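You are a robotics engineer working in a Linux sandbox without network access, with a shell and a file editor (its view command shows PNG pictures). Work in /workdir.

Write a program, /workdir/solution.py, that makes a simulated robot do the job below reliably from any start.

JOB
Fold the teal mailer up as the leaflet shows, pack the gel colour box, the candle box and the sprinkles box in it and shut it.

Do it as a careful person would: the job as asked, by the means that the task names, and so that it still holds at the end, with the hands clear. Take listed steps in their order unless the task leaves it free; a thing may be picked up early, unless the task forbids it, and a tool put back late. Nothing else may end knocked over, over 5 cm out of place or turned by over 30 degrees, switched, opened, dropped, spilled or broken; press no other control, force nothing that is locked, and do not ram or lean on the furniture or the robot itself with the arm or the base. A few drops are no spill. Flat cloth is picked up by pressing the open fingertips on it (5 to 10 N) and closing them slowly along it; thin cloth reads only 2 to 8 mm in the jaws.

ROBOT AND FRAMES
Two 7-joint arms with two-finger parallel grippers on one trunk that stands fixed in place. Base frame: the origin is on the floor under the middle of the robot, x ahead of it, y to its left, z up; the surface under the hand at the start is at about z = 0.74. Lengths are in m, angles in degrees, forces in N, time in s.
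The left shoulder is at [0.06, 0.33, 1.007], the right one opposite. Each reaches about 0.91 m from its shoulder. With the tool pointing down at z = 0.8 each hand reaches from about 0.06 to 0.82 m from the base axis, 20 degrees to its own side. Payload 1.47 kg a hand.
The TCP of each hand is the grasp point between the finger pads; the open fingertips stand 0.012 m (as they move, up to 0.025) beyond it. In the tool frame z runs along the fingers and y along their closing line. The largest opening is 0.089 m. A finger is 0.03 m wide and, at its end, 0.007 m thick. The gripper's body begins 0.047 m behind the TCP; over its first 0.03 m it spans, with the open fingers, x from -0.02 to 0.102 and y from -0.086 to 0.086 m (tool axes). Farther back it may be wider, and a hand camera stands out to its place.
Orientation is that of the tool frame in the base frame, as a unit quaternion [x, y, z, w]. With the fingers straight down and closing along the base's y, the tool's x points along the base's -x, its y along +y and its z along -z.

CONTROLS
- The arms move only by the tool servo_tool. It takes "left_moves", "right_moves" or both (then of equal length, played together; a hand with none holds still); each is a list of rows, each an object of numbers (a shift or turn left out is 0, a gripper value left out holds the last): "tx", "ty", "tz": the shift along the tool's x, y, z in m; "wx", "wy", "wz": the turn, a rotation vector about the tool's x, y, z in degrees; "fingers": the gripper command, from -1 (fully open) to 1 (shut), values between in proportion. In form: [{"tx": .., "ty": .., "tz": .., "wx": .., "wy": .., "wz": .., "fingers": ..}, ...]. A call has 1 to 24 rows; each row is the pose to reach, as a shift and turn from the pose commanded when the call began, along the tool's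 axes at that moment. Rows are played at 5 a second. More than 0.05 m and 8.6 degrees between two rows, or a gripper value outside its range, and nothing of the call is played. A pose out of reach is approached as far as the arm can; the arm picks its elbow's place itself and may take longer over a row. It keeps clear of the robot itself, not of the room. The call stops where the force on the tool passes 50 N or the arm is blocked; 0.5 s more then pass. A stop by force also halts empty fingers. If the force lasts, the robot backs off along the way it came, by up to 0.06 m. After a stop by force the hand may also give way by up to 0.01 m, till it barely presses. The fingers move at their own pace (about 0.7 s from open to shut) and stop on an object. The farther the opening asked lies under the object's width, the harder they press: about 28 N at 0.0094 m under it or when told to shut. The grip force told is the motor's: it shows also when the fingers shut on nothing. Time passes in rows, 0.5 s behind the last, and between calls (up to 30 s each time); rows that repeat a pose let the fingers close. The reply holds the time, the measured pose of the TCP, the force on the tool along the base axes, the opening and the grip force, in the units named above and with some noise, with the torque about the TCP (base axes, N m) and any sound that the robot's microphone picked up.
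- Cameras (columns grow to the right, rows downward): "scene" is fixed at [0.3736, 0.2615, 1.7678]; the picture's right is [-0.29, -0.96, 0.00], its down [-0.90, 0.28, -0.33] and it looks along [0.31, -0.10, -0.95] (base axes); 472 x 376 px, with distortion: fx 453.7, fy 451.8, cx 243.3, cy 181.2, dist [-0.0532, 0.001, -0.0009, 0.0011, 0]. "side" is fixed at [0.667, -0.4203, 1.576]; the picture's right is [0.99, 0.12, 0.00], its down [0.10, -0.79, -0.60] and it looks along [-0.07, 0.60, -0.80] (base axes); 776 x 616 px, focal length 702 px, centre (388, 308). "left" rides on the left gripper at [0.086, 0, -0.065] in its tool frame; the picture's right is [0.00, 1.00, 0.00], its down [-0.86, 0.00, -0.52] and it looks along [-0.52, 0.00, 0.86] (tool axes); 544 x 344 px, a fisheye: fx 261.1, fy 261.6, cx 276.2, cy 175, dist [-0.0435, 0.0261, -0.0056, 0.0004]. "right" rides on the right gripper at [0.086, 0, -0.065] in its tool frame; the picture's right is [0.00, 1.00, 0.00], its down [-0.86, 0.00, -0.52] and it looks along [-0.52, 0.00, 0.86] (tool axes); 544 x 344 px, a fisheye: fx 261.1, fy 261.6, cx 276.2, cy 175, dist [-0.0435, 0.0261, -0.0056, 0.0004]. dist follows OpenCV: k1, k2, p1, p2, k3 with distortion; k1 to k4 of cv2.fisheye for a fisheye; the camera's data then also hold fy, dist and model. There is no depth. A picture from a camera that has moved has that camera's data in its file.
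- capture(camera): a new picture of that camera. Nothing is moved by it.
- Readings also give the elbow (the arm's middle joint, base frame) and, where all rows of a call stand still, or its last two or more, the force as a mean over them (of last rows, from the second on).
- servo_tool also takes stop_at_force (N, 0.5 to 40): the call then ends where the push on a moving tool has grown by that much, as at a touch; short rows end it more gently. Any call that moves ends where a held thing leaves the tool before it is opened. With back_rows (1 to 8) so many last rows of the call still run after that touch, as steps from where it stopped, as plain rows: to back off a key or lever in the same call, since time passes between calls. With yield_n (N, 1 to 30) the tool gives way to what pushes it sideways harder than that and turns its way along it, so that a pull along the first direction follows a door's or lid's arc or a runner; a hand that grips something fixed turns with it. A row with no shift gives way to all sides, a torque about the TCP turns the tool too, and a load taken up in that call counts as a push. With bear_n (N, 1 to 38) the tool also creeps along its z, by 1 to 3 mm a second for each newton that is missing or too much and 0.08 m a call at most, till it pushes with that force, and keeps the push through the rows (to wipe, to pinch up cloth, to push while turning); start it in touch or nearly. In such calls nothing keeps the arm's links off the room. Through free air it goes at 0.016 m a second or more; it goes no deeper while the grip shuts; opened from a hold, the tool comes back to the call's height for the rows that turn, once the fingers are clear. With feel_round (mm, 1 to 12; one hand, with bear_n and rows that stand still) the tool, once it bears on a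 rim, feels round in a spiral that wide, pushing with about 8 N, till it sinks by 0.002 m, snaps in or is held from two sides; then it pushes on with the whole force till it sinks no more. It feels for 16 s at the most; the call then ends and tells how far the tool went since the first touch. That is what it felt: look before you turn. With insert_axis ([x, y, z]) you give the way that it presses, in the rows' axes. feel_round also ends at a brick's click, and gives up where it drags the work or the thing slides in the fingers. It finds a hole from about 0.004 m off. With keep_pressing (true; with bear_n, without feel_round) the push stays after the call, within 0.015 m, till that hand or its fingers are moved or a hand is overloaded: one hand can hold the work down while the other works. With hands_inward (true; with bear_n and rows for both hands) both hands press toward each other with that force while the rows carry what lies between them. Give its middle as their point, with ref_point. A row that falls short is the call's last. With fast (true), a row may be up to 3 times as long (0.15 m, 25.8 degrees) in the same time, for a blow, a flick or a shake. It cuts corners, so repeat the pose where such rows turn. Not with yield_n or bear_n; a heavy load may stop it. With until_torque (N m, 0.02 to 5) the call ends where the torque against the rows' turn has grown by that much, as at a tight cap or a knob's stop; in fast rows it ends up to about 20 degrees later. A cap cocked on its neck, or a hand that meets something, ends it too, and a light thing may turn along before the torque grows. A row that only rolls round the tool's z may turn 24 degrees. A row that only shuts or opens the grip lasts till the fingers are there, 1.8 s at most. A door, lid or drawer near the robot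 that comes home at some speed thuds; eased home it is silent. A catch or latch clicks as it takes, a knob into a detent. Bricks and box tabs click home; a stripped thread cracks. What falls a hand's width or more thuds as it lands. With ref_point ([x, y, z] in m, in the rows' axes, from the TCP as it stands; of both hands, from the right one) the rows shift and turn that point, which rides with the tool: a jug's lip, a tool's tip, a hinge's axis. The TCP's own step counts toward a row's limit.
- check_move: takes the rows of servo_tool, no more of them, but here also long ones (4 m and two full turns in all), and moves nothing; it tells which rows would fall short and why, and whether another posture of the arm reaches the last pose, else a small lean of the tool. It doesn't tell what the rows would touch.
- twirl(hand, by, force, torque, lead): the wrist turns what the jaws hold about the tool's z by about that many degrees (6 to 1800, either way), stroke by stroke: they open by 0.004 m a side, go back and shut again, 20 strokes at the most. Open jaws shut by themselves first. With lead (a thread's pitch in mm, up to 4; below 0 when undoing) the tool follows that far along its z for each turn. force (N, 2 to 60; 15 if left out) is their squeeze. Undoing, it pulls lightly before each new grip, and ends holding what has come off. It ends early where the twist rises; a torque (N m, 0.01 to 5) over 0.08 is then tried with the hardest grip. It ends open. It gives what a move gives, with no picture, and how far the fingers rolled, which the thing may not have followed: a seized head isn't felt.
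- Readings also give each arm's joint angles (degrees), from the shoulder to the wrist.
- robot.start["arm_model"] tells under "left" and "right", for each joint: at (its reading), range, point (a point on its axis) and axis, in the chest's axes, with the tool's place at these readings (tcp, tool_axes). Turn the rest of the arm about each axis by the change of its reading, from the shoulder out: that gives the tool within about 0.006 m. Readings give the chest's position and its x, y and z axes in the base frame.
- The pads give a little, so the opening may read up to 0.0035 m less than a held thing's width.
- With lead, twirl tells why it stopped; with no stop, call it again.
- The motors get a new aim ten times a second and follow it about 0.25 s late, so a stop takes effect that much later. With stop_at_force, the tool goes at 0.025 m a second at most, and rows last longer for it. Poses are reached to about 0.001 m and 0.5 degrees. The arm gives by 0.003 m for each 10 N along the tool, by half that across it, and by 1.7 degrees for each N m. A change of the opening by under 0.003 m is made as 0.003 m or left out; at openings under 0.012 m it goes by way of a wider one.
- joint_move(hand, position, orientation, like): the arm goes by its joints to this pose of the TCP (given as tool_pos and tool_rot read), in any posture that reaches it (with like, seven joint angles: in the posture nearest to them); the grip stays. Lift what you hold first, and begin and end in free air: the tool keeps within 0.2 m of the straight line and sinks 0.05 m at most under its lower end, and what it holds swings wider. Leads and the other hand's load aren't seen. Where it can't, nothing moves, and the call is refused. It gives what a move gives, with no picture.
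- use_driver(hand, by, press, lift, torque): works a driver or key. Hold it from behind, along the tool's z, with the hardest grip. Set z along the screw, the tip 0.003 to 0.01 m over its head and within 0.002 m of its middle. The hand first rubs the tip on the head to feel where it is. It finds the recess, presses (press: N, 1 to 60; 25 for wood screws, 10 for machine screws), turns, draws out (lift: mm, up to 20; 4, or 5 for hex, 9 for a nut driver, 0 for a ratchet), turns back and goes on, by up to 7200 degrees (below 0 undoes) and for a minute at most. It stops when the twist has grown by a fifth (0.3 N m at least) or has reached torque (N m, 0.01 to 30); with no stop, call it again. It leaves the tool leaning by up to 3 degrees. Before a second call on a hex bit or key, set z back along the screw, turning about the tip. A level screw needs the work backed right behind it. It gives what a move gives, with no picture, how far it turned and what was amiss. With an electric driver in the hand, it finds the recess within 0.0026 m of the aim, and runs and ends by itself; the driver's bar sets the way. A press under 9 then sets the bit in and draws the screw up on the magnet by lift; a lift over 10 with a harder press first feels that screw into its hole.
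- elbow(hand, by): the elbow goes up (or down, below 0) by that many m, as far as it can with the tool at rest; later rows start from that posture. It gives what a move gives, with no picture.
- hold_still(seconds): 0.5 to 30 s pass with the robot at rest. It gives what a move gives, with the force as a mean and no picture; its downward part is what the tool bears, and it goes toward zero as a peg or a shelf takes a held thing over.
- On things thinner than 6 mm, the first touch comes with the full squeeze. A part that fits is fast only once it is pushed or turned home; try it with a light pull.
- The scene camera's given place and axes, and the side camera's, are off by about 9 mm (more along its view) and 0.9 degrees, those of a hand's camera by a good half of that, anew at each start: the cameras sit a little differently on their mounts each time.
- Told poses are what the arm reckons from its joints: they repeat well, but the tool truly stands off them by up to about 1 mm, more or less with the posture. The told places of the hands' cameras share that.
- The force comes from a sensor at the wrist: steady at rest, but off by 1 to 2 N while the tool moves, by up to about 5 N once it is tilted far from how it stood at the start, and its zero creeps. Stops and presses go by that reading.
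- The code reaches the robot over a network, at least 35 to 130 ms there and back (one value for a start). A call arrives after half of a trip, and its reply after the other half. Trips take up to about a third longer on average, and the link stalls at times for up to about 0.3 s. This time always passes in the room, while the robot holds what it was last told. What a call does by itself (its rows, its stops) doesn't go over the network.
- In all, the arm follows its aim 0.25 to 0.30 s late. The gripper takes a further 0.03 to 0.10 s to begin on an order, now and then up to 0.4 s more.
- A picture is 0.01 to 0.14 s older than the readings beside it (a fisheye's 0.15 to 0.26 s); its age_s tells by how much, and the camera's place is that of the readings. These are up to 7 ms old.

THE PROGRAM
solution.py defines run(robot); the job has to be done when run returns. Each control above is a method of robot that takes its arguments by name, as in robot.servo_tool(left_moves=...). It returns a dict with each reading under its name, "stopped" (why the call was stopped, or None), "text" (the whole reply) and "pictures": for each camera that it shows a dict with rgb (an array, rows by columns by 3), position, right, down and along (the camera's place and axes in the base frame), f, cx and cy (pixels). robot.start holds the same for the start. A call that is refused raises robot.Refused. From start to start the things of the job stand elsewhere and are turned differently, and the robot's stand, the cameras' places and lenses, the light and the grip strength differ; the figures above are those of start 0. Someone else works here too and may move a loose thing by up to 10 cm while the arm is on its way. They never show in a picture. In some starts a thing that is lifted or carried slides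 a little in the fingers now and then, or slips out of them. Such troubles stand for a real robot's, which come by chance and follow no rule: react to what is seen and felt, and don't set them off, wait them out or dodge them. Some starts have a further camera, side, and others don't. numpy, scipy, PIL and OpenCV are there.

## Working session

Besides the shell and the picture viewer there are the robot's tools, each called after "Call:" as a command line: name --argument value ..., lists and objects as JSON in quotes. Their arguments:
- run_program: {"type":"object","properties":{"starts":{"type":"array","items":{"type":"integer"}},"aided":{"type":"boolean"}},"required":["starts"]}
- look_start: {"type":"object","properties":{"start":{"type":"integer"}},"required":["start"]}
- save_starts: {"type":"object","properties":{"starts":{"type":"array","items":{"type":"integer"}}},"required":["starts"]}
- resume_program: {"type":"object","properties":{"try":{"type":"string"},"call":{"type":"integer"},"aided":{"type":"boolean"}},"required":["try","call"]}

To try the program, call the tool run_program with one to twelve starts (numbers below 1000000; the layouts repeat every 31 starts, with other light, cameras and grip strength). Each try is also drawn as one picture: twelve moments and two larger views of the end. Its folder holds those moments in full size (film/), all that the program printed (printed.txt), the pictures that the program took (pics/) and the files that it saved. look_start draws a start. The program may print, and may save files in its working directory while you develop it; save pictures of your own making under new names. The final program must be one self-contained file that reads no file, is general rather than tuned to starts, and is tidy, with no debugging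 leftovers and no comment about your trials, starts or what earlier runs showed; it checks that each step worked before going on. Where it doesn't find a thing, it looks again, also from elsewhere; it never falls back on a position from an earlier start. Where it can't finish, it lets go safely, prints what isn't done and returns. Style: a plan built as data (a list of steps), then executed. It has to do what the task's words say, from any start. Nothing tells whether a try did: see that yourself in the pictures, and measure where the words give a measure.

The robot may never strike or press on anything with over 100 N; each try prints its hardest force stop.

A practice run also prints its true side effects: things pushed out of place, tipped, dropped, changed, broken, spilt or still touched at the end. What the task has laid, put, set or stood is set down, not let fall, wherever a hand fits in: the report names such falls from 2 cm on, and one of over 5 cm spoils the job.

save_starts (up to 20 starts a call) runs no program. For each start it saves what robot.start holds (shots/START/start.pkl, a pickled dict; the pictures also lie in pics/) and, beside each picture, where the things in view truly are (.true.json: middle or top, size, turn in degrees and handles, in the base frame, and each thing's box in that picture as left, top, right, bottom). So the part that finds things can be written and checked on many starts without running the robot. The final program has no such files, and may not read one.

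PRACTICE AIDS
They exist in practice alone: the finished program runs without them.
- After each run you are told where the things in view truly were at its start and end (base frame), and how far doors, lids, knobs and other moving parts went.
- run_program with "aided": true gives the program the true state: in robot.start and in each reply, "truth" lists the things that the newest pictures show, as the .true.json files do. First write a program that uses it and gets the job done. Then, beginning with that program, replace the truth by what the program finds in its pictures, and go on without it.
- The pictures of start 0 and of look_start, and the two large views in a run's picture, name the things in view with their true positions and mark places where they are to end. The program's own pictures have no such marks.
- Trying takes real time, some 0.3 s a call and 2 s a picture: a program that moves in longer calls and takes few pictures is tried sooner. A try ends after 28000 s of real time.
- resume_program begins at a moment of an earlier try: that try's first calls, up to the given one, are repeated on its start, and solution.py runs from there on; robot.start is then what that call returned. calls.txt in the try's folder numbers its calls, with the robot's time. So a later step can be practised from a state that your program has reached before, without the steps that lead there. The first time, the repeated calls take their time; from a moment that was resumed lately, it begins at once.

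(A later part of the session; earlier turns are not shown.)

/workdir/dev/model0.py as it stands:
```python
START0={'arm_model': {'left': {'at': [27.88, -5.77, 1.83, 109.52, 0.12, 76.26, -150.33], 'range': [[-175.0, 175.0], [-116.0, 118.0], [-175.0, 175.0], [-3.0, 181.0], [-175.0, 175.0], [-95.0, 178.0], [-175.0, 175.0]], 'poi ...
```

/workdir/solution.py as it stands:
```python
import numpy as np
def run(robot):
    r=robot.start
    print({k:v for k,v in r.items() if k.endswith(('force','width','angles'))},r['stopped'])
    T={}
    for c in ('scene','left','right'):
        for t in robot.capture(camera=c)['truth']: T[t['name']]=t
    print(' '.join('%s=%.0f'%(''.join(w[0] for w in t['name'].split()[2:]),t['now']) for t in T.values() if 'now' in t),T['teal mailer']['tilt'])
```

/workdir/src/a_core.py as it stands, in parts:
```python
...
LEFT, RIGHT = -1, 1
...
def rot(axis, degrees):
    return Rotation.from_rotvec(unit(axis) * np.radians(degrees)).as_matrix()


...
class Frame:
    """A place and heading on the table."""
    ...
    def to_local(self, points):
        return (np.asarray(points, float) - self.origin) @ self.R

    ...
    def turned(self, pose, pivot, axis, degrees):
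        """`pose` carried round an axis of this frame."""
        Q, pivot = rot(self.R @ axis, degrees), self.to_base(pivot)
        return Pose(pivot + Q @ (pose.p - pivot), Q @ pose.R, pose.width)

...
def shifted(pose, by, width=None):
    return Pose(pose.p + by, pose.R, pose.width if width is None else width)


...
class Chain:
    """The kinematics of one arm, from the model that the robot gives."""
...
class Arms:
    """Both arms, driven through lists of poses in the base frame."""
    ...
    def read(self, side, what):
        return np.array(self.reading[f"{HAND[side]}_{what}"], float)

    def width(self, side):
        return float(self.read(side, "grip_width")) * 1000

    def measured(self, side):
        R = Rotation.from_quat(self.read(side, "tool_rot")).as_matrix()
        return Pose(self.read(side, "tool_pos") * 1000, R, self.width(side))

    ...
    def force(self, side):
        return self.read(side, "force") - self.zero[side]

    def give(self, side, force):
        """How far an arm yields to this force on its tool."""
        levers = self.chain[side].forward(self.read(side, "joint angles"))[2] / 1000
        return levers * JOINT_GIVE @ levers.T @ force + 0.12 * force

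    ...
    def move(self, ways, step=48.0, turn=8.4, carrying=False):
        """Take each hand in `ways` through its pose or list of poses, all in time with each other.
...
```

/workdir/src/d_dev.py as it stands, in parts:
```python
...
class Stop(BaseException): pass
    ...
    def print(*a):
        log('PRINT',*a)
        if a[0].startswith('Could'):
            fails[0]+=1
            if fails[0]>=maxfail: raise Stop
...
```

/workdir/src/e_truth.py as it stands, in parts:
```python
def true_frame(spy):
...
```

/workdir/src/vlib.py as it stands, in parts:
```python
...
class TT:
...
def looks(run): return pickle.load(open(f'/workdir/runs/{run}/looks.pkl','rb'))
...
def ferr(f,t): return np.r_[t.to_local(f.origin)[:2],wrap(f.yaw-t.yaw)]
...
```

View /workdir/v/a.png

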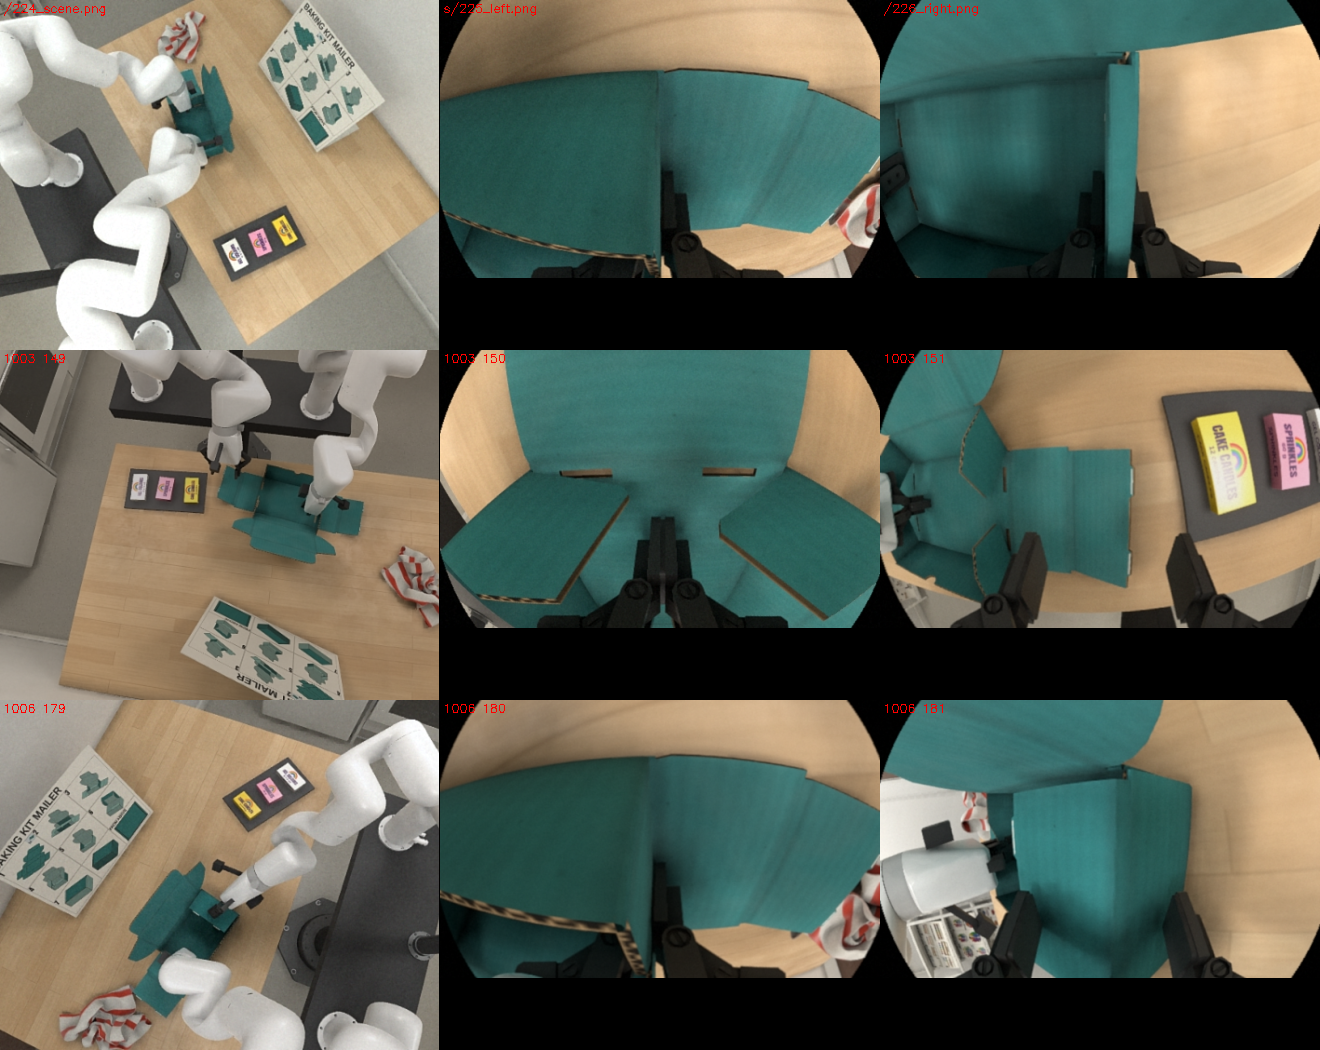

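```bash
cd /workdir/src; cat > /tmp/head.py <<'E'
def mini(robot):
    global A,rep,harder
    _c=Chain.__init__;Chain.__init__=lambda s,st,h:_c(s,START0,h)
    A=Arms(robot);A.aim[LEFT]=A.aim[LEFT]._replace(width=0);A.aim[RIGHT]=A.aim[RIGHT]._replace(width=8)
    def rep(w):
        r=A.reading;T={t['name']:t for t in r['truth']}
        print(w,*['%.0f'%T['teal mailer right '+k]['now'] for k in ('outer wall','wall top','inner wall')],np.round(rot(Z,103)@A.force(RIGHT)),'w%.1f'%A.width(RIGHT),'g',r['right_grasp_force'],'click' in r['text'])
    def harder(f,w=None):
        A.move({RIGHT:[shifted(A.aim[RIGHT],-A.give(RIGHT,f*Z-A.force(RIGHT)),w)]*3},step=4);rep((f,w))
E
cat a_core.py ../dev/model0.py /tmp/head.py > ../solution.py; cat >> ../solution.py <<'E'
def run(robot):
    mini(robot);rep('s')
    harder(24);harder(28)
    A.move({RIGHT:[A.aim[RIGHT]._replace(width=13)]*3});rep('open')
    for f in (30,35,39): harder(f)
E
```

```text
(no output)
```

Call:
resume_program --try "053_start1000" --call 184 --aided true

```text
start 1000: the program ran to its end; ended at 329 s after 7 calls; force stops 0; side effects: prize box is still touched; prize box left front ear is still touched; prize box left back ear is still touched; prize box right roll is still touched; prize box left side is still touched; picture: runs/057_start1000/film.png
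truly, at the start (base frame, m): teal mailer middle [0.562, 0.147, 0.741], turned -19.0 degrees; gel colour box middle [0.422, -0.238, 0.757], turned 86.0 degrees; teal mailer inside top [0.564, 0.151, 0.743], turned -19.0 degrees; candle box middle [0.605, -0.258, 0.757], turned 87.0 degrees; sprinkles box middle [0.513, -0.248, 0.758], turned 80.0 degrees; teal mailer left outer wall middle [0.428, 0.194, 0.741], turned to 0.0 degrees (shut 90.0, open 0.0); teal mailer left wall top middle [0.392, 0.206, 0.741], turned to 0.0 degrees (shut 90.0, open 0.0); teal mailer left inner wall middle [0.358, 0.218, 0.741], turned to 0.0 degrees (shut 90.0, open 0.0); teal mailer left front ear middle [0.403, 0.097, 0.741], turned to -0.0 degrees (shut 90.0, open 0.0); teal mailer left back ear middle [0.467, 0.285, 0.741], turned to 0.0 degrees (shut 90.0, open 0.0); black slate board middle [0.513, -0.248, 0.744], turned 84.0 degrees; teal mailer front wall middle [0.53, 0.053, 0.741], turned to 0.0 degrees (shut 90.0, open 0.0); teal mailer back wall middle [0.595, 0.243, 0.741], turned to -0.0 degrees (shut 90.0, open 0.0); teal mailer left lid wing middle [0.512, 0.377, 0.741], turned to 0.0 degrees (shut 90.0, open 0.0); teal mailer lid middle [0.627, 0.336, 0.741], turned to 0.0 degrees (shut 90.0, open 0.0); teal mailer right outer wall middle [0.697, 0.101, 0.741], turned to 0.0 degrees (shut 90.0, open 0.0)
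truly, at the end (base frame, m): teal mailer middle [0.533, 0.207, 0.741], turned -103.0 degrees; gel colour box middle [0.422, -0.238, 0.757], turned 86.0 degrees; teal mailer inside top [0.537, 0.206, 0.743], turned -103.0 degrees; candle box middle [0.605, -0.258, 0.757], turned 87.0 degrees; sprinkles box middle [0.513, -0.248, 0.758], turned 80.0 degrees; teal mailer right outer wall middle [0.508, 0.102, 0.776], turned to 89.8 degrees (shut 90.0, open 0.0); teal mailer right inner wall middle [0.51, 0.109, 0.778], turned to 109.0 degrees (shut 90.0, open 0.0); teal mailer left front ear middle [0.523, 0.318, 0.774], turned to 89.0 degrees (shut 90.0, open 0.0); teal mailer left back ear middle [0.594, 0.301, 0.775], turned to 89.0 degrees (shut 90.0, open 0.0); teal mailer right wall top middle [0.509, 0.105, 0.811], turned to 69.5 degrees (shut 90.0, open 0.0); teal mailer left outer wall middle [0.566, 0.346, 0.742], turned to 0.0 degrees (shut 90.0, open 0.0); teal mailer right back ear middle [0.545, 0.096, 0.775], turned to 89.6 degrees (shut 90.0, open 0.0); teal mailer left wall top middle [0.575, 0.382, 0.742], turned to 0.9 degrees (shut 90.0, open 0.0); teal mailer left inner wall middle [0.583, 0.416, 0.753], turned to 19.5 degrees (shut 90.0, open 0.0); teal mailer front wall middle [0.469, 0.222, 0.775], turned to 91.2 degrees (shut 90.0, open 0.0); teal mailer back wall middle [0.598, 0.191, 0.776], turned to 89.2 degrees (shut 90.0, open 0.0)
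truly, parts that move: teal mailer left outer wall turns from 90 (shut) to 0 (open) degrees: 0 at the start, 0 to 0 on the way, 0 at the end; teal mailer left wall top turns from 90 (shut) to 0 (open) degrees: 0 at the start, 0 to 0.9 on the way, 0.9 at the end; teal mailer left inner wall turns from 90 (shut) to 0 (open) degrees: 0 at the start, 0 to 19.5 on the way, 19.5 at the end; teal mailer left front ear turns from 90 (shut) to 0 (open) degrees: -0 at the start, -0 to 89.8 on the way, 89 at the end; teal mailer left back ear turns from 90 (shut) to 0 (open) degrees: 0 at the start, 0 to 89.9 on the way, 89 at the end; teal mailer front wall turns from 90 (shut) to 0 (open) degrees: 0 at the start, 0 to 91.4 on the way, 91.2 at the end; teal mailer back wall turns from 90 (shut) to 0 (open) degrees: -0 at the start, -0 to 89.3 on the way, 89.2 at the end; teal mailer left lid wing turns from 90 (shut) to 0 (open) degrees: 0 at the start, 0 to 0 on the way, 0 at the end
s 90 46 127 [ 7. -6. 14.] w13.6 g 14.5 False
(24, None) 90 56 123 [ 0.  2. 14.] w9.9 g 8.2 False
(28, None) 90 60 120 [-6.  1.  1.] w9.3 g 4.3 False
open 90 56 122 [-3.  1.  0.] w13.6 g 2.0 False
(30, None) 90 69 109 [-9.  4. 21.] w13.3 g 0.5 False
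(35, None) 90 70 109 [-5.  4. 30.] w13.3 g 0.1 False
(39, None) 90 70 109 [-2.  3. 35.] w13.3 g 0.1 False
```

```bash
cd /workdir/src; cat > /tmp/rs2.py <<'E'
exec(open('/workdir/src/vlib.py').read())
rows=[]
for d in sum([sorted(glob.glob(f'/workdir/runs/{n}_*')) for n in sys.argv[1:]],[]):
    D=pickle.load(open(d+'/data.pkl','rb'));S,_=pickle.load(open(d+'/states.pkl','rb'));L=pickle.load(open(d+'/looks.pkl','rb'))
    T={};hist={}
    for n,who,r,aim in D:
        T={**T,**{t['name'][12:]:t.get('now') for t in r['truth']}};hist[n]=(who,T,r)
    for p,q,s,nx in zip(S,S[1:],S[2:],S[3:]+[dict(n=9999)]):
        if s['who']!='roll_side' or s['stage']!=5: continue
        w=lambda n:'%.0f/%.0f'%(hist[n][1]['front wall'],hist[n][1]['back wall'])
        ns=[n for n in hist if p['n']<n<=q['n']];pick=[[n for n in ns if hist[n][0].startswith(k)][-1] for k in ('pull_walls_up:4','pinch','slide')]
        l=[l for l in L if l['n']<=p['n']][-1];e=ferr(Frame(*p['frame']),true_frame(TT(l['T'])))
        seq=[hist[n] for n in hist if s['n']<n<=nx['n']];k=[i for i,x in enumerate(seq) if 'click' in x[2]['text']]
        rows.append((hist[s['n']][1]['front wall'],'%s ey%.0f %s > %s > %.1f/%.1f n%s top%.0f'%(d.split('start')[1],e[1],w(p['n']),' '.join(map(w,pick)),hist[s['n']][1]['front wall'],hist[s['n']][1]['back wall'],k and k[0]-3,seq[-1][1]['right wall top'])))
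for r in sorted(rows): print(r[1])
E
python3 /tmp/rs2.py 050 051 054; grep -A9 '== 5.2' ../runs/054_start1003/log.txt | cut -c1-260;  python3 - <<'E'
import pickle
for n,who,r,aim in pickle.load(open('/workdir/runs/054_start1003/data.pkl','rb')):
    if who.startswith('pull_w'): print(n,who,r['left_joint angles'],r['right_joint angles'])
E
```

```text
60 ey0 69/58 > 82/84 81/83 81/83 > 82.2/83.6 n8 top80
52 ey-1 69/59 > 86/85 85/85 85/85 > 86.0/85.2 n3 top81
33 ey-0 70/58 > 85/84 85/85 86/85 > 86.3/85.5 n4 top81
63 ey-2 68/60 > 86/84 86/84 86/84 > 86.9/85.0 n3 top85
70 ey-0 70/56 > 85/83 86/83 86/83 > 86.9/84.4 n3 top87
1006 ey-0 69/58 > 86/85 85/84 85/84 > 87.1/86.0 n3 top86
59 ey-0 70/59 > 87/85 87/85 87/85 > 87.6/85.5 n3 top86
67 ey-1 71/56 > 87/84 87/84 87/84 > 87.6/84.9 n3 top86
169 ey-0 70/58 > 87/86 87/86 86/85 > 87.9/86.5 n3 top87
72 ey0 70/59 > 88/86 88/85 88/86 > 88.0/85.5 n4 top86
37 ey-0 70/59 > 88/85 87/85 88/86 > 88.3/86.2 n3 top81
71 ey-0 71/55 > 88/84 88/84 88/84 > 88.3/84.6 n3 top86
61 ey-1 69/59 > 88/85 88/85 88/85 > 88.4/85.7 n3 top86
35 ey0 70/60 > 87/86 87/86 87/86 > 88.5/87.2 n3 top81
73 ey-2 69/58 > 88/84 87/84 87/84 > 88.5/85.0 n3 top86
46 ey-0 70/55 > 88/82 88/82 88/82 > 88.8/83.1 n7 top80
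58 ey-2 70/60 > 89/88 88/87 88/87 > 88.9/87.9 n3 top81
1000 ey-0 70/59 > 89/87 89/87 89/87 > 89.1/87.1 n9 top87
65 ey0 70/59 > 88/86 88/86 88/86 > 89.2/87.5 n3 top85
1003 ey1 70/57 > 89/85 89/85 89/85 > 89.3/85.0 n3 top86
56 ey-0 70/57 > 88/84 88/84 88/85 > 89.6/86.2 n3 top81
81 ey-0 72/59 > 89/87 89/88 89/88 > 89.7/88.0 n3 top85
44 ey-0 69/55 > 89/84 89/84 89/84 > 89.8/84.9 n3 top81
49 ey-0 71/59 > 90/87 89/87 89/87 > 89.8/87.3 n3 top81
39 ey-0 69/59 > 88/85 89/84 89/85 > 89.9/85.4 n3 top80
47 ey-0 70/60 > 89/87 89/87 90/87 > 89.9/87.6 n3 top82
57 ey-1 70/60 > 90/87 90/86 89/86 > 90.4/87.1 n3 top81
1007 ey1 72/56 > 91/87 91/86 91/86 > 91.2/86.7 n5 top86
== 5.2 pull_walls_up #150 t277 | 
#151 t282 pull_walls_up:3   L 1,0,24 R 0,0,0
#152 t285 pull_walls_up:4  bw=85 fw=89 rbe=92 L 1,1,24 R 0,0,4
#153 t286 pull_walls_up:6 m461,255,741/-95/0 l=-9 rbe=93 L 0,0,0 R 0,0,4
#154 t289 turn_hand:4   L 0,0,0 R 0,0,4
#155 t292 J turn_hand:5   L 0,0,0 R 0,0,4
#156 t294 approach:3   L 0,0,0 R -1,0,4
look #159 pull_walls_up ag 0.97 0.3s err -1.1,1.3,-0.4
#160 t297 clamp:3   L -1,-1,2 R 0,0,4
#161 t298 pinch:1  lbe=90 lfe=90 L 0,-1,3 R 0,0,4
151 pull_walls_up:3 [-22.6, 11.7, 22.3, 142.5, 0.3, 26.0, 83.4] [81.7, 45.6, -43.2, 85.1, 33.0, 62.5, 127.3]
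152 pull_walls_up:4 [-22.6, 11.7, 22.3, 142.5, 0.3, 26.0, 83.5] [82.3, 46.1, -42.4, 86.8, 33.5, 60.4, 127.5]
153 pull_walls_up:6 [-24.0, -3.8, 23.8, 139.8, 9.6, 44.5, 77.4] [82.3, 46.1, -42.4, 86.7, 33.5, 60.4, 127.5]
162 pull_walls_up:10 [-23.6, 9.3, 17.9, 147.8, -4.9, 15.7, 173.0] [83.1, 42.0, -44.0, 85.2, 30.4, 65.2, 128.8]
```

```bash
cd /workdir/src; cat a_core.py ../dev/model0.py /tmp/head.py > ../solution.py; cat >> ../solution.py <<'E'
def run(robot):
    r=robot.start
    if r['clock']<305:
        print([l[:300] for l in r['text'].split('\n') if 'reach' in l or 'stopp' in l],{k:v for k,v in r.items() if k.endswith(('_force','_pos','angles'))});return
    mini(robot);rep('s')
    harder(24);harder(28);harder(28)
    harder(30,13);harder(35)
    A.move({LEFT:[A.aim[LEFT]._replace(width=13)]*3});rep('open L')
    for f in (39,40): harder(f)
E
```

```text
(no output)
```

Call:
resume_program --try "053_start1000" --call 184 --aided true

```text
start 1000: the program ran to its end; ended at 332 s after 9 calls; force stops 0; side effects: prize box is still touched; prize box right roll is still touched; prize box left side is still touched; picture: runs/058_start1000/film.png
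truly, at the start (base frame, m): teal mailer middle [0.562, 0.147, 0.741], turned -19.0 degrees; gel colour box middle [0.422, -0.238, 0.757], turned 86.0 degrees; teal mailer inside top [0.564, 0.151, 0.743], turned -19.0 degrees; candle box middle [0.605, -0.258, 0.757], turned 87.0 degrees; sprinkles box middle [0.513, -0.248, 0.758], turned 80.0 degrees; teal mailer left outer wall middle [0.428, 0.194, 0.741], turned to 0.0 degrees (shut 90.0, open 0.0); teal mailer left wall top middle [0.392, 0.206, 0.741], turned to 0.0 degrees (shut 90.0, open 0.0); teal mailer left inner wall middle [0.358, 0.218, 0.741], turned to 0.0 degrees (shut 90.0, open 0.0); teal mailer left front ear middle [0.403, 0.097, 0.741], turned to -0.0 degrees (shut 90.0, open 0.0); teal mailer left back ear middle [0.467, 0.285, 0.741], turned to 0.0 degrees (shut 90.0, open 0.0); black slate board middle [0.513, -0.248, 0.744], turned 84.0 degrees; teal mailer front wall middle [0.53, 0.053, 0.741], turned to 0.0 degrees (shut 90.0, open 0.0); teal mailer back wall middle [0.595, 0.243, 0.741], turned to -0.0 degrees (shut 90.0, open 0.0); teal mailer left lid wing middle [0.512, 0.377, 0.741], turned to 0.0 degrees (shut 90.0, open 0.0); teal mailer lid middle [0.627, 0.336, 0.741], turned to 0.0 degrees (shut 90.0, open 0.0); teal mailer right outer wall middle [0.697, 0.101, 0.741], turned to 0.0 degrees (shut 90.0, open 0.0)
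truly, at the end (base frame, m): teal mailer middle [0.533, 0.206, 0.741], turned -103.0 degrees; gel colour box middle [0.422, -0.238, 0.757], turned 86.0 degrees; teal mailer inside top [0.537, 0.205, 0.743], turned -103.0 degrees; candle box middle [0.605, -0.258, 0.757], turned 87.0 degrees; sprinkles box middle [0.513, -0.248, 0.758], turned 80.0 degrees; teal mailer right outer wall middle [0.508, 0.1, 0.776], turned to 89.8 degrees (shut 90.0, open 0.0); teal mailer right inner wall middle [0.51, 0.108, 0.778], turned to 107.3 degrees (shut 90.0, open 0.0); teal mailer left front ear middle [0.522, 0.317, 0.774], turned to 88.3 degrees (shut 90.0, open 0.0); teal mailer right wall top middle [0.509, 0.103, 0.811], turned to 69.8 degrees (shut 90.0, open 0.0); teal mailer left back ear middle [0.596, 0.299, 0.777], turned to 89.0 degrees (shut 90.0, open 0.0); teal mailer left outer wall middle [0.565, 0.345, 0.742], turned to -0.0 degrees (shut 90.0, open 0.0); teal mailer right back ear middle [0.548, 0.094, 0.777], turned to 89.6 degrees (shut 90.0, open 0.0); teal mailer left wall top middle [0.574, 0.381, 0.742], turned to 0.9 degrees (shut 90.0, open 0.0); teal mailer left inner wall middle [0.582, 0.415, 0.753], turned to 19.5 degrees (shut 90.0, open 0.0); teal mailer front wall middle [0.469, 0.221, 0.775], turned to 91.1 degrees (shut 90.0, open 0.0); teal mailer back wall middle [0.601, 0.19, 0.775], turned to 83.6 degrees (shut 90.0, open 0.0)
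truly, parts that move: teal mailer left outer wall turns from 90 (shut) to 0 (open) degrees: 0 at the start, 0 to 0 on the way, -0 at the end; teal mailer left wall top turns from 90 (shut) to 0 (open) degrees: 0 at the start, 0 to 0.9 on the way, 0.9 at the end; teal mailer left inner wall turns from 90 (shut) to 0 (open) degrees: 0 at the start, 0 to 19.5 on the way, 19.5 at the end; teal mailer left front ear turns from 90 (shut) to 0 (open) degrees: -0 at the start, -0 to 89.8 on the way, 88.3 at the end; teal mailer left back ear turns from 90 (shut) to 0 (open) degrees: 0 at the start, 0 to 89.9 on the way, 89 at the end; teal mailer front wall turns from 90 (shut) to 0 (open) degrees: 0 at the start, 0 to 91.4 on the way, 91.1 at the end; teal mailer back wall turns from 90 (shut) to 0 (open) degrees: -0 at the start, -0 to 89.3 on the way, 83.6 at the end; teal mailer left lid wing turns from 90 (shut) to 0 (open) degrees: 0 at the start, 0 to 0 on the way, 0 at the end
s 90 46 127 [ 7. -6. 14.] w13.6 g 14.5 False
(24, None) 90 56 123 [ 0.  2. 14.] w9.9 g 8.2 False
(28, None) 90 60 120 [-6.  1.  1.] w9.3 g 4.3 False
(28, None) 90 65 115 [-6.  5. 19.] w9.6 g 3.9 False
(30, 13) 90 70 107 [-4.  3. 25.] w13.6 g 1.3 False
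(35, None) 90 70 107 [-3.  3. 32.] w13.6 g 0.5 False
open L 90 70 107 [-2.  3. 32.] w13.6 g 0.6 False
(39, None) 90 70 107 [-2.  1. 36.] w13.3 g 0.2 False
(40, None) 90 70 107 [ 0.  0. 40.] w13.3 g 0.0 False
```

Call:
resume_program --try "053_start1003" --call 152 --aided true

```text
start 1003: the program ran to its end; ended at 276 s after 0 calls; force stops 1, the hardest at 50 N; side effects: prize box is still touched; picture: runs/059_start1003/film.png
truly, at the start (base frame, m): teal mailer middle [0.522, 0.248, 0.741], turned -61.0 degrees; gel colour box middle [0.476, -0.267, 0.757], turned -175.0 degrees; teal mailer inside top [0.525, 0.25, 0.743], turned -61.0 degrees; candle box middle [0.466, -0.083, 0.757], turned -174.0 degrees; sprinkles box middle [0.471, -0.175, 0.758], turned 179.0 degrees; teal mailer front wall middle [0.434, 0.2, 0.741], turned to 0.0 degrees (shut 90.0, open 0.0); black slate board middle [0.471, -0.175, 0.744], turned -177.0 degrees; teal mailer left front ear middle [0.37, 0.318, 0.741], turned to -0.0 degrees (shut 90.0, open 0.0); teal mailer right front ear middle [0.5, 0.082, 0.741], turned to -0.0 degrees (shut 90.0, open 0.0); teal mailer left outer wall middle [0.453, 0.373, 0.741], turned to 0.0 degrees (shut 90.0, open 0.0); teal mailer right outer wall middle [0.591, 0.124, 0.741], turned to 0.0 degrees (shut 90.0, open 0.0); teal mailer back wall middle [0.61, 0.297, 0.741], turned to -0.0 degrees (shut 90.0, open 0.0); teal mailer left wall top middle [0.435, 0.406, 0.741], turned to 0.0 degrees (shut 90.0, open 0.0); teal mailer right wall top middle [0.609, 0.091, 0.741], turned to 0.0 degrees (shut 90.0, open 0.0); teal mailer left back ear middle [0.543, 0.414, 0.741], turned to 0.0 degrees (shut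 90.0, open 0.0); teal mailer right back ear middle [0.674, 0.178, 0.741], turned to 0.0 degrees (shut 90.0, open 0.0)
truly, at the end (base frame, m): teal mailer middle [0.459, 0.254, 0.741], turned -98.0 degrees; gel colour box middle [0.476, -0.267, 0.757], turned -175.0 degrees; teal mailer inside top [0.463, 0.254, 0.743], turned -98.0 degrees; candle box middle [0.466, -0.083, 0.757], turned -174.0 degrees; sprinkles box middle [0.471, -0.175, 0.758], turned 179.0 degrees; teal mailer left front ear middle [0.426, 0.366, 0.782], turned to 88.2 degrees (shut 90.0, open 0.0); teal mailer left back ear middle [0.534, 0.348, 0.786], turned to 91.6 degrees (shut 90.0, open 0.0); teal mailer left outer wall middle [0.479, 0.395, 0.742], turned to 0.0 degrees (shut 90.0, open 0.0); teal mailer front wall middle [0.383, 0.265, 0.774], turned to 71.5 degrees (shut 90.0, open 0.0); teal mailer right front ear middle [0.396, 0.158, 0.782], turned to 91.0 degrees (shut 90.0, open 0.0); teal mailer back wall middle [0.544, 0.242, 0.769], turned to 54.6 degrees (shut 90.0, open 0.0); teal mailer right back ear middle [0.504, 0.142, 0.786], turned to 90.1 degrees (shut 90.0, open 0.0); teal mailer right inner wall middle [0.429, 0.045, 0.76], turned to 29.3 degrees (shut 90.0, open 0.0); teal mailer left wall top middle [0.485, 0.432, 0.742], turned to 0.5 degrees (shut 90.0, open 0.0); teal mailer right outer wall middle [0.439, 0.113, 0.742], turned to 0.2 degrees (shut 90.0, open 0.0); teal mailer right wall top middle [0.433, 0.076, 0.742], turned to 2.6 degrees (shut 90.0, open 0.0)
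truly, parts that move: teal mailer front wall turns from 90 (shut) to 0 (open) degrees: 0 at the start, 0 to 136.7 on the way, 71.5 at the end; teal mailer left front ear turns from 90 (shut) to 0 (open) degrees: -0 at the start, -4.4 to 154.5 on the way, 88.2 at the end; teal mailer right front ear turns from 90 (shut) to 0 (open) degrees: -0 at the start, -4.4 to 160 on the way, 91 at the end; teal mailer left outer wall turns from 90 (shut) to 0 (open) degrees: 0 at the start, 0 to 7.4 on the way, 0 at the end; teal mailer right outer wall turns from 90 (shut) to 0 (open) degrees: 0 at the start, -0.4 to 1 on the way, 0.2 at the end; teal mailer back wall turns from 90 (shut) to 0 (open) degrees: -0 at the start, -1.6 to 118.4 on the way, 54.6 at the end; teal mailer left wall top turns from 90 (shut) to 0 (open) degrees: 0 at the start, -2.8 to 13.8 on the way, 0.5 at the end; teal mailer right wall top turns from 90 (shut) to 0 (open) degrees: 0 at the start, 0 to 16.5 on the way, 2.6 at the end
['right hand out of reach, approached as far as the arm can: row 13 (row 13: joint 6 at its end (1 is at the shoulder); short by 0.014 m and 0.0 degrees)'] {'left_tool_pos': [0.4711, 0.3156, 0.7687], 'left_force': [0.6, 1.0, 23.6], 'left_grasp_force': 21.8, 'left_joint angles': [-12.7, 11.5, 13.0, 141.9, 4.2, 26.3, 78.1], 'right_tool_pos': [0.429, 0.1013, 0.8624], 'right_force': [0.0, 0.3, -0.4], 'right_grasp_force': 0.1, 'right_joint angles': [39.4, 74.9, 63.5, 28.0, 120.3, -91.3, -17.1]}
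```

Call:
resume_program --try "053_start1003" --call 162 --aided true

```text
start 1003: the program ran to its end; ended at 293 s after 0 calls; force stops 0; side effects: none; picture: runs/060_start1003/film.png
truly, at the start (base frame, m): teal mailer middle [0.522, 0.248, 0.741], turned -61.0 degrees; gel colour box middle [0.476, -0.267, 0.757], turned -175.0 degrees; teal mailer inside top [0.525, 0.25, 0.743], turned -61.0 degrees; candle box middle [0.466, -0.083, 0.757], turned -174.0 degrees; sprinkles box middle [0.471, -0.175, 0.758], turned 179.0 degrees; teal mailer front wall middle [0.434, 0.2, 0.741], turned to 0.0 degrees (shut 90.0, open 0.0); black slate board middle [0.471, -0.175, 0.744], turned -177.0 degrees; teal mailer left front ear middle [0.37, 0.318, 0.741], turned to -0.0 degrees (shut 90.0, open 0.0); teal mailer right front ear middle [0.5, 0.082, 0.741], turned to -0.0 degrees (shut 90.0, open 0.0); teal mailer left outer wall middle [0.453, 0.373, 0.741], turned to 0.0 degrees (shut 90.0, open 0.0); teal mailer right outer wall middle [0.591, 0.124, 0.741], turned to 0.0 degrees (shut 90.0, open 0.0); teal mailer back wall middle [0.61, 0.297, 0.741], turned to -0.0 degrees (shut 90.0, open 0.0); teal mailer left wall top middle [0.435, 0.406, 0.741], turned to 0.0 degrees (shut 90.0, open 0.0); teal mailer right wall top middle [0.609, 0.091, 0.741], turned to 0.0 degrees (shut 90.0, open 0.0); teal mailer left back ear middle [0.543, 0.414, 0.741], turned to 0.0 degrees (shut 90.0, open 0.0); teal mailer right back ear middle [0.674, 0.178, 0.741], turned to 0.0 degrees (shut 90.0, open 0.0)
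truly, at the end (base frame, m): teal mailer middle [0.46, 0.255, 0.741], turned -98.0 degrees; gel colour box middle [0.476, -0.267, 0.757], turned -175.0 degrees; teal mailer inside top [0.464, 0.254, 0.743], turned -98.0 degrees; candle box middle [0.466, -0.083, 0.757], turned -174.0 degrees; sprinkles box middle [0.471, -0.175, 0.758], turned 179.0 degrees; teal mailer right front ear middle [0.397, 0.159, 0.782], turned to 91.0 degrees (shut 90.0, open 0.0); teal mailer right back ear middle [0.505, 0.142, 0.786], turned to 90.0 degrees (shut 90.0, open 0.0); teal mailer right inner wall middle [0.429, 0.045, 0.76], turned to 29.3 degrees (shut 90.0, open 0.0); teal mailer right outer wall middle [0.439, 0.114, 0.742], turned to 0.1 degrees (shut 90.0, open 0.0); teal mailer right wall top middle [0.434, 0.077, 0.742], turned to 2.6 degrees (shut 90.0, open 0.0); teal mailer left inner wall middle [0.491, 0.467, 0.753], turned to 19.7 degrees (shut 90.0, open 0.0); teal mailer right lid wing middle [0.588, 0.112, 0.848], turned to -0.1 degrees (shut 90.0, open 0.0); teal mailer left wall top middle [0.486, 0.433, 0.742], turned to 0.5 degrees (shut 90.0, open 0.0); teal mailer left front ear middle [0.427, 0.366, 0.782], turned to 88.2 degrees (shut 90.0, open 0.0); teal mailer left back ear middle [0.535, 0.349, 0.786], turned to 91.6 degrees (shut 90.0, open 0.0); teal mailer left outer wall middle [0.481, 0.396, 0.742], turned to 0.0 degrees (shut 90.0, open 0.0)
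truly, parts that move: teal mailer front wall turns from 90 (shut) to 0 (open) degrees: 0 at the start, 0 to 71.5 on the way, 71.5 at the end; teal mailer left front ear turns from 90 (shut) to 0 (open) degrees: -0 at the start, -0 to 88.2 on the way, 88.2 at the end; teal mailer right front ear turns from 90 (shut) to 0 (open) degrees: -0 at the start, -0 to 91 on the way, 91 at the end; teal mailer left outer wall turns from 90 (shut) to 0 (open) degrees: 0 at the start, 0 to 0 on the way, 0 at the end; teal mailer right outer wall turns from 90 (shut) to 0 (open) degrees: 0 at the start, 0 to 0.2 on the way, 0.1 at the end; teal mailer back wall turns from 90 (shut) to 0 (open) degrees: -0 at the start, -0 to 54.6 on the way, 54.6 at the end; teal mailer left wall top turns from 90 (shut) to 0 (open) degrees: 0 at the start, 0 to 0.5 on the way, 0.5 at the end; teal mailer right wall top turns from 90 (shut) to 0 (open) degrees: 0 at the start, 0 to 2.6 on the way, 2.6 at the end
[] {'left_tool_pos': [0.4923, 0.4624, 0.9111], 'left_force': [-0.6, -0.8, 0.4], 'left_grasp_force': 0.0, 'left_joint angles': [-23.4, 9.2, -2.2, 115.0, 19.4, 69.6, 46.9], 'right_tool_pos': [0.4277, 0.101, 0.8851], 'right_force': [0.0, 0.2, -0.3], 'right_grasp_force': 0.1, 'right_joint angles': [37.2, 74.8, 76.0, 31.3, 109.2, -95.0, -13.7]}
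```

```bash
cd /workdir/src; cat a_core.py ../dev/model0.py /tmp/head.py > ../solution.py; cat >> ../solution.py <<'E'
def run(robot):
    mini(robot);rep('s')
    harder(24);harder(28);harder(28)
    harder(33,13);harder(38)
    harder(4);A.move({RIGHT:[shifted(A.aim[RIGHT],3*Z)]*2});rep('up')
    A.move({LEFT:[A.aim[LEFT]._replace(width=13)]*3});rep('open L')
    for f in (24,33,38,39): harder(f)
E
python3 - <<'E'
import pickle,glob,numpy as np
Q={}
for d in sum([sorted(glob.glob(f'/workdir/runs/{n}_*')) for n in ('048','050','051','054')],[]):
    D=pickle.load(open(d+'/data.pkl','rb'));S,_=pickle.load(open(d+'/states.pkl','rb'))
    for n,who,r,aim in D:
        s=[s for s in S if s['n']<n][-1]
        if s['stage'] in(2,4,5) and 'right_joint angles' in r and who.split(':')[0] in('pin_floor','fold_ear','pry_right','pry_side','approach','pull_walls_up'): Q.setdefault((s['stage'],s['sub'],who),[]).append(r['right_joint angles'])
for k,q in Q.items():
    q=np.array(q)[:,2:6];print(*k,' '.join('%d..%d'%x for x in zip(q.min(0),q.max(0))))
E
```

```text
2 0 pin_floor:5 25..46 121..128 60..71 9..28
2 0 pin_floor:10 26..49 123..131 64..74 8..28
2 0 approach:3 26..36 98..111 50..68 4..16
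2 1 approach:3 30..43 98..110 51..76 -1..12
4 0 pin_floor:5 21..34 124..132 50..59 15..26
4 0 approach:3 21..34 124..132 50..59 15..26
4 1 fold_ear:12 -27..1 103..117 40..62 -4..6
4 1 fold_ear:15 -37..-16 90..109 41..53 1..15
4 1 fold_ear:16 -37..-16 90..108 41..53 1..15
4 1 fold_ear:17 -49..-31 112..129 35..47 3..13
4 2 fold_ear:14 -46..-32 111..130 35..48 28..38
4 2 fold_ear:15 -41..-29 81..105 38..48 38..49
4 2 fold_ear:16 -41..-29 81..105 38..48 38..49
4 2 fold_ear:17 -50..-36 96..115 30..41 43..51
5 1 pry_right:1 -62..-42 113..133 -13..12 35..43
5 1 approach:3 -53..-42 122..139 -25..0 9..19
5 1 pry_side:11 -43..-37 122..138 -22..3 0..13
5 1 pry_side:14 -42..-36 122..138 -22..3 0..12
5 1 pry_side:18 -41..-35 119..136 -21..4 1..14
5 1 pry_side:21 -44..-34 107..127 -19..2 16..27
5 1 pry_side:22 -57..-43 122..138 -30..-3 14..22
5 2 pull_walls_up:3 -45..-32 64..92 23..36 57..71
5 2 pull_walls_up:4 -44..-33 66..94 25..37 55..68
5 2 pull_walls_up:6 -44..-33 66..94 25..37 55..68
5 2 approach:3 -44..-33 66..94 25..37 55..68
5 2 pull_walls_up:10 -47..-34 64..92 22..35 61..74
```

Call:
resume_program --try "053_start1000" --call 184 --aided true

```text
start 1000: the program ran to its end; ended at 339 s after 13 calls; force stops 0; side effects: prize box is still touched; prize box right roll is still touched; prize box left side is still touched; picture: runs/061_start1000/film.png
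truly, at the start (base frame, m): teal mailer middle [0.562, 0.147, 0.741], turned -19.0 degrees; gel colour box middle [0.422, -0.238, 0.757], turned 86.0 degrees; teal mailer inside top [0.564, 0.151, 0.743], turned -19.0 degrees; candle box middle [0.605, -0.258, 0.757], turned 87.0 degrees; sprinkles box middle [0.513, -0.248, 0.758], turned 80.0 degrees; teal mailer left outer wall middle [0.428, 0.194, 0.741], turned to 0.0 degrees (shut 90.0, open 0.0); teal mailer left wall top middle [0.392, 0.206, 0.741], turned to 0.0 degrees (shut 90.0, open 0.0); teal mailer left inner wall middle [0.358, 0.218, 0.741], turned to 0.0 degrees (shut 90.0, open 0.0); teal mailer left front ear middle [0.403, 0.097, 0.741], turned to -0.0 degrees (shut 90.0, open 0.0); teal mailer left back ear middle [0.467, 0.285, 0.741], turned to 0.0 degrees (shut 90.0, open 0.0); black slate board middle [0.513, -0.248, 0.744], turned 84.0 degrees; teal mailer front wall middle [0.53, 0.053, 0.741], turned to 0.0 degrees (shut 90.0, open 0.0); teal mailer back wall middle [0.595, 0.243, 0.741], turned to -0.0 degrees (shut 90.0, open 0.0); teal mailer left lid wing middle [0.512, 0.377, 0.741], turned to 0.0 degrees (shut 90.0, open 0.0); teal mailer lid middle [0.627, 0.336, 0.741], turned to 0.0 degrees (shut 90.0, open 0.0); teal mailer right outer wall middle [0.697, 0.101, 0.741], turned to 0.0 degrees (shut 90.0, open 0.0)
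truly, at the end (base frame, m): teal mailer middle [0.534, 0.207, 0.741], turned -103.0 degrees; gel colour box middle [0.422, -0.238, 0.757], turned 86.0 degrees; teal mailer inside top [0.538, 0.206, 0.743], turned -103.0 degrees; candle box middle [0.605, -0.258, 0.757], turned 87.0 degrees; sprinkles box middle [0.513, -0.248, 0.758], turned 80.0 degrees; teal mailer right outer wall middle [0.509, 0.101, 0.776], turned to 89.8 degrees (shut 90.0, open 0.0); teal mailer right inner wall middle [0.511, 0.108, 0.778], turned to 108.2 degrees (shut 90.0, open 0.0); teal mailer right wall top middle [0.51, 0.104, 0.811], turned to 69.8 degrees (shut 90.0, open 0.0); teal mailer left front ear middle [0.519, 0.319, 0.777], turned to 88.3 degrees (shut 90.0, open 0.0); teal mailer left back ear middle [0.597, 0.3, 0.777], turned to 88.9 degrees (shut 90.0, open 0.0); teal mailer left outer wall middle [0.566, 0.345, 0.742], turned to -0.0 degrees (shut 90.0, open 0.0); teal mailer right back ear middle [0.549, 0.095, 0.777], turned to 89.6 degrees (shut 90.0, open 0.0); teal mailer left wall top middle [0.575, 0.382, 0.742], turned to 0.9 degrees (shut 90.0, open 0.0); teal mailer left inner wall middle [0.583, 0.416, 0.753], turned to 19.5 degrees (shut 90.0, open 0.0); teal mailer front wall middle [0.465, 0.223, 0.775], turned to 83.6 degrees (shut 90.0, open 0.0); teal mailer back wall middle [0.602, 0.191, 0.775], turned to 83.6 degrees (shut 90.0, open 0.0)
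truly, parts that move: teal mailer left outer wall turns from 90 (shut) to 0 (open) degrees: 0 at the start, 0 to 0 on the way, -0 at the end; teal mailer left wall top turns from 90 (shut) to 0 (open) degrees: 0 at the start, 0 to 0.9 on the way, 0.9 at the end; teal mailer left inner wall turns from 90 (shut) to 0 (open) degrees: 0 at the start, 0 to 19.5 on the way, 19.5 at the end; teal mailer left front ear turns from 90 (shut) to 0 (open) degrees: -0 at the start, -0 to 89.8 on the way, 88.3 at the end; teal mailer left back ear turns from 90 (shut) to 0 (open) degrees: 0 at the start, 0 to 89.9 on the way, 88.9 at the end; teal mailer front wall turns from 90 (shut) to 0 (open) degrees: 0 at the start, 0 to 91.4 on the way, 83.6 at the end; teal mailer back wall turns from 90 (shut) to 0 (open) degrees: -0 at the start, -0 to 89.3 on the way, 83.6 at the end; teal mailer left lid wing turns from 90 (shut) to 0 (open) degrees: 0 at the start, 0 to 0 on the way, 0 at the end
s 90 46 127 [ 7. -6. 14.] w13.6 g 14.5 False
(24, None) 90 56 123 [ 0.  2. 14.] w9.9 g 8.2 False
(28, None) 90 60 120 [-6.  1.  1.] w9.3 g 4.3 False
(28, None) 90 65 115 [-5.  5. 19.] w9.6 g 3.9 False
(33, 13) 90 70 108 [-4.  3. 27.] w13.9 g 2.1 False
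(38, None) 90 70 107 [-3.  3. 34.] w13.6 g 0.6 False
(4, None) 90 69 109 [-1. -1. 11.] w13.3 g 0.3 False
up 90 69 109 [-2. -0.  6.] w13.3 g 1.2 False
open L 90 69 110 [-2. -1.  7.] w13.3 g 0.3 False
(24, None) 90 69 109 [-4.  3. 19.] w13.3 g 1.0 False
(33, None) 90 70 108 [-1.  2. 28.] w13.3 g 0.0 False
(38, None) 90 70 108 [-2.  3. 34.] w13.3 g 0.0 False
(39, None) 90 70 108 [-1.  0. 38.] w13.3 g 0.0 False
```

```bash
cd /workdir/src; cat a_core.py ../dev/model0.py /tmp/head.py | sed "s/'click' in r\['text'\])/'click' in r['text'],'Tq',np.round(rot(Z,103)@r['right_ft_torque']*1000),'p',np.round(rot(Z,103)@(A.measured(RIGHT).p-np.array(T['teal mailer right wall top']['pivot'])*1000),1))/" > ../solution.py; cat >> ../solution.py <<'E'
def run(robot):
    mini(robot)
    harder(24);harder(28);harder(28)
    harder(33,13);harder(36)
    harder(36,22);harder(36,44)
    F=Frame(534,207,-103)
    for i in range(3):
        m=A.measured(RIGHT);piv=F.to_local(A.aim[RIGHT].p-47*m.R[:,2])
        A.move({RIGHT:[F.turned(A.aim[RIGHT],piv,Y,-4)]*3});rep('lean')
    harder(36)
E
```

```text
(no output)
```

Call:
resume_program --try "053_start1000" --call 184 --aided true

```text
start 1000: the program ran to its end; ended at 335 s after 12 calls; force stops 0; side effects: prize box is still touched; prize box left front ear is still touched; prize box left back ear is still touched; prize box right roll is still touched; prize box left side is still touched; picture: runs/062_start1000/film.png
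truly, at the start (base frame, m): teal mailer middle [0.562, 0.147, 0.741], turned -19.0 degrees; gel colour box middle [0.422, -0.238, 0.757], turned 86.0 degrees; teal mailer inside top [0.564, 0.151, 0.743], turned -19.0 degrees; candle box middle [0.605, -0.258, 0.757], turned 87.0 degrees; sprinkles box middle [0.513, -0.248, 0.758], turned 80.0 degrees; teal mailer left outer wall middle [0.428, 0.194, 0.741], turned to 0.0 degrees (shut 90.0, open 0.0); teal mailer left wall top middle [0.392, 0.206, 0.741], turned to 0.0 degrees (shut 90.0, open 0.0); teal mailer left inner wall middle [0.358, 0.218, 0.741], turned to 0.0 degrees (shut 90.0, open 0.0); teal mailer left front ear middle [0.403, 0.097, 0.741], turned to -0.0 degrees (shut 90.0, open 0.0); teal mailer left back ear middle [0.467, 0.285, 0.741], turned to 0.0 degrees (shut 90.0, open 0.0); black slate board middle [0.513, -0.248, 0.744], turned 84.0 degrees; teal mailer front wall middle [0.53, 0.053, 0.741], turned to 0.0 degrees (shut 90.0, open 0.0); teal mailer back wall middle [0.595, 0.243, 0.741], turned to -0.0 degrees (shut 90.0, open 0.0); teal mailer left lid wing middle [0.512, 0.377, 0.741], turned to 0.0 degrees (shut 90.0, open 0.0); teal mailer lid middle [0.627, 0.336, 0.741], turned to 0.0 degrees (shut 90.0, open 0.0); teal mailer right outer wall middle [0.697, 0.101, 0.741], turned to 0.0 degrees (shut 90.0, open 0.0)
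truly, at the end (base frame, m): teal mailer middle [0.533, 0.206, 0.741], turned -103.0 degrees; gel colour box middle [0.422, -0.238, 0.757], turned 86.0 degrees; teal mailer inside top [0.537, 0.205, 0.743], turned -103.0 degrees; candle box middle [0.605, -0.258, 0.757], turned 87.0 degrees; sprinkles box middle [0.513, -0.248, 0.758], turned 80.0 degrees; teal mailer right outer wall middle [0.508, 0.1, 0.776], turned to 89.8 degrees (shut 90.0, open 0.0); teal mailer right inner wall middle [0.51, 0.108, 0.778], turned to 107.2 degrees (shut 90.0, open 0.0); teal mailer left front ear middle [0.522, 0.317, 0.774], turned to 88.8 degrees (shut 90.0, open 0.0); teal mailer left back ear middle [0.593, 0.3, 0.775], turned to 88.8 degrees (shut 90.0, open 0.0); teal mailer right wall top middle [0.509, 0.104, 0.811], turned to 69.8 degrees (shut 90.0, open 0.0); teal mailer left outer wall middle [0.566, 0.345, 0.742], turned to 0.0 degrees (shut 90.0, open 0.0); teal mailer right back ear middle [0.545, 0.095, 0.775], turned to 89.6 degrees (shut 90.0, open 0.0); teal mailer left wall top middle [0.574, 0.381, 0.742], turned to 0.9 degrees (shut 90.0, open 0.0); teal mailer left inner wall middle [0.582, 0.415, 0.753], turned to 19.5 degrees (shut 90.0, open 0.0); teal mailer front wall middle [0.469, 0.221, 0.775], turned to 91.1 degrees (shut 90.0, open 0.0); teal mailer back wall middle [0.598, 0.191, 0.776], turned to 89.1 degrees (shut 90.0, open 0.0)
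truly, parts that move: teal mailer left outer wall turns from 90 (shut) to 0 (open) degrees: 0 at the start, 0 to 0 on the way, 0 at the end; teal mailer left wall top turns from 90 (shut) to 0 (open) degrees: 0 at the start, 0 to 0.9 on the way, 0.9 at the end; teal mailer left inner wall turns from 90 (shut) to 0 (open) degrees: 0 at the start, 0 to 19.5 on the way, 19.5 at the end; teal mailer left front ear turns from 90 (shut) to 0 (open) degrees: -0 at the start, -0 to 89.8 on the way, 88.8 at the end; teal mailer left back ear turns from 90 (shut) to 0 (open) degrees: 0 at the start, 0 to 89.9 on the way, 88.8 at the end; teal mailer front wall turns from 90 (shut) to 0 (open) degrees: 0 at the start, 0 to 91.4 on the way, 91.1 at the end; teal mailer back wall turns from 90 (shut) to 0 (open) degrees: -0 at the start, -0 to 89.3 on the way, 89.1 at the end; teal mailer left lid wing turns from 90 (shut) to 0 (open) degrees: 0 at the start, 0 to 0 on the way, 0 at the end
(24, None) 90 56 123 [ 0.  2. 14.] w9.9 g 8.2 False Tq [ 48. -30.  10.] p [ -3.6  -9.4 -20.9]
(28, None) 90 60 120 [-6.  1.  1.] w9.3 g 4.3 False Tq [-112.  -46.  -80.] p [ -2.8 -13.3 -32.8]
(28, None) 90 65 115 [-5.  5. 19.] w9.6 g 3.9 False Tq [-515. -170. -120.] p [ -3.1 -12.5 -32.9]
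(33, 13) 90 70 108 [-4.  3. 27.] w13.9 g 2.1 False Tq [-987.  142.  -50.] p [ -4.6 -13.4 -34.1]
(36, None) 90 70 107 [-1.  2. 34.] w13.6 g 0.6 False Tq [-1106.   124.   -30.] p [ -4.8 -13.4 -34.2]
(36, 22) 90 70 107 [-3.  2. 35.] w21.7 g 0.0 False Tq [-1216.   -65.  -120.] p [ -4.9 -13.4 -34.2]
(36, 44) 90 70 107 [-2.  2. 34.] w43.7 g 0.0 False Tq [-1172.     7.  -130.] p [ -4.9 -13.5 -34.3]
lean 90 70 107 [-2.  1. 35.] w43.7 g 0.0 False Tq [-1195.    63.  -120.] p [ -2.1 -13.4 -34.2]
lean 90 70 107 [-2.  1. 37.] w43.7 g 0.1 False Tq [-1222.   180.  -120.] p [  0.7 -13.6 -33.8]
lean 90 70 107 [-2.  0. 37.] w43.7 g 0.1 False Tq [-1203.   276.  -140.] p [  3.1 -13.7 -33.4]
(36, None) 90 70 107 [-0. -1. 37.] w43.7 g 0.0 False Tq [-1154.   329.   -80.] p [  2.9 -13.6 -33.4]
```

```bash
cd /workdir/src; cat a_core.py ../dev/model0.py /tmp/head.py > /tmp/base.py; cat >> /tmp/base.py <<'E'
F=Frame(534,207,-103)
def lean(f,a):
    aim=shifted(A.aim[RIGHT],-A.give(RIGHT,f*Z-A.force(RIGHT)))
    A.move({RIGHT:[F.turned(aim,F.to_local(aim.p),Y,-a)]*3},step=4);rep((f,'lean',a))
E
cp /tmp/base.py ../solution.py; cat >> ../solution.py <<'E'
def run(robot):
    mini(robot)
    A.move({RIGHT:[shifted(A.aim[RIGHT],-11*Z)]*2},step=4);rep('down')
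    harder(24);lean(24,1.5);lean(28,1.5);lean(32,1.5);harder(35);harder(38)
E
```

```text
(no output)
```

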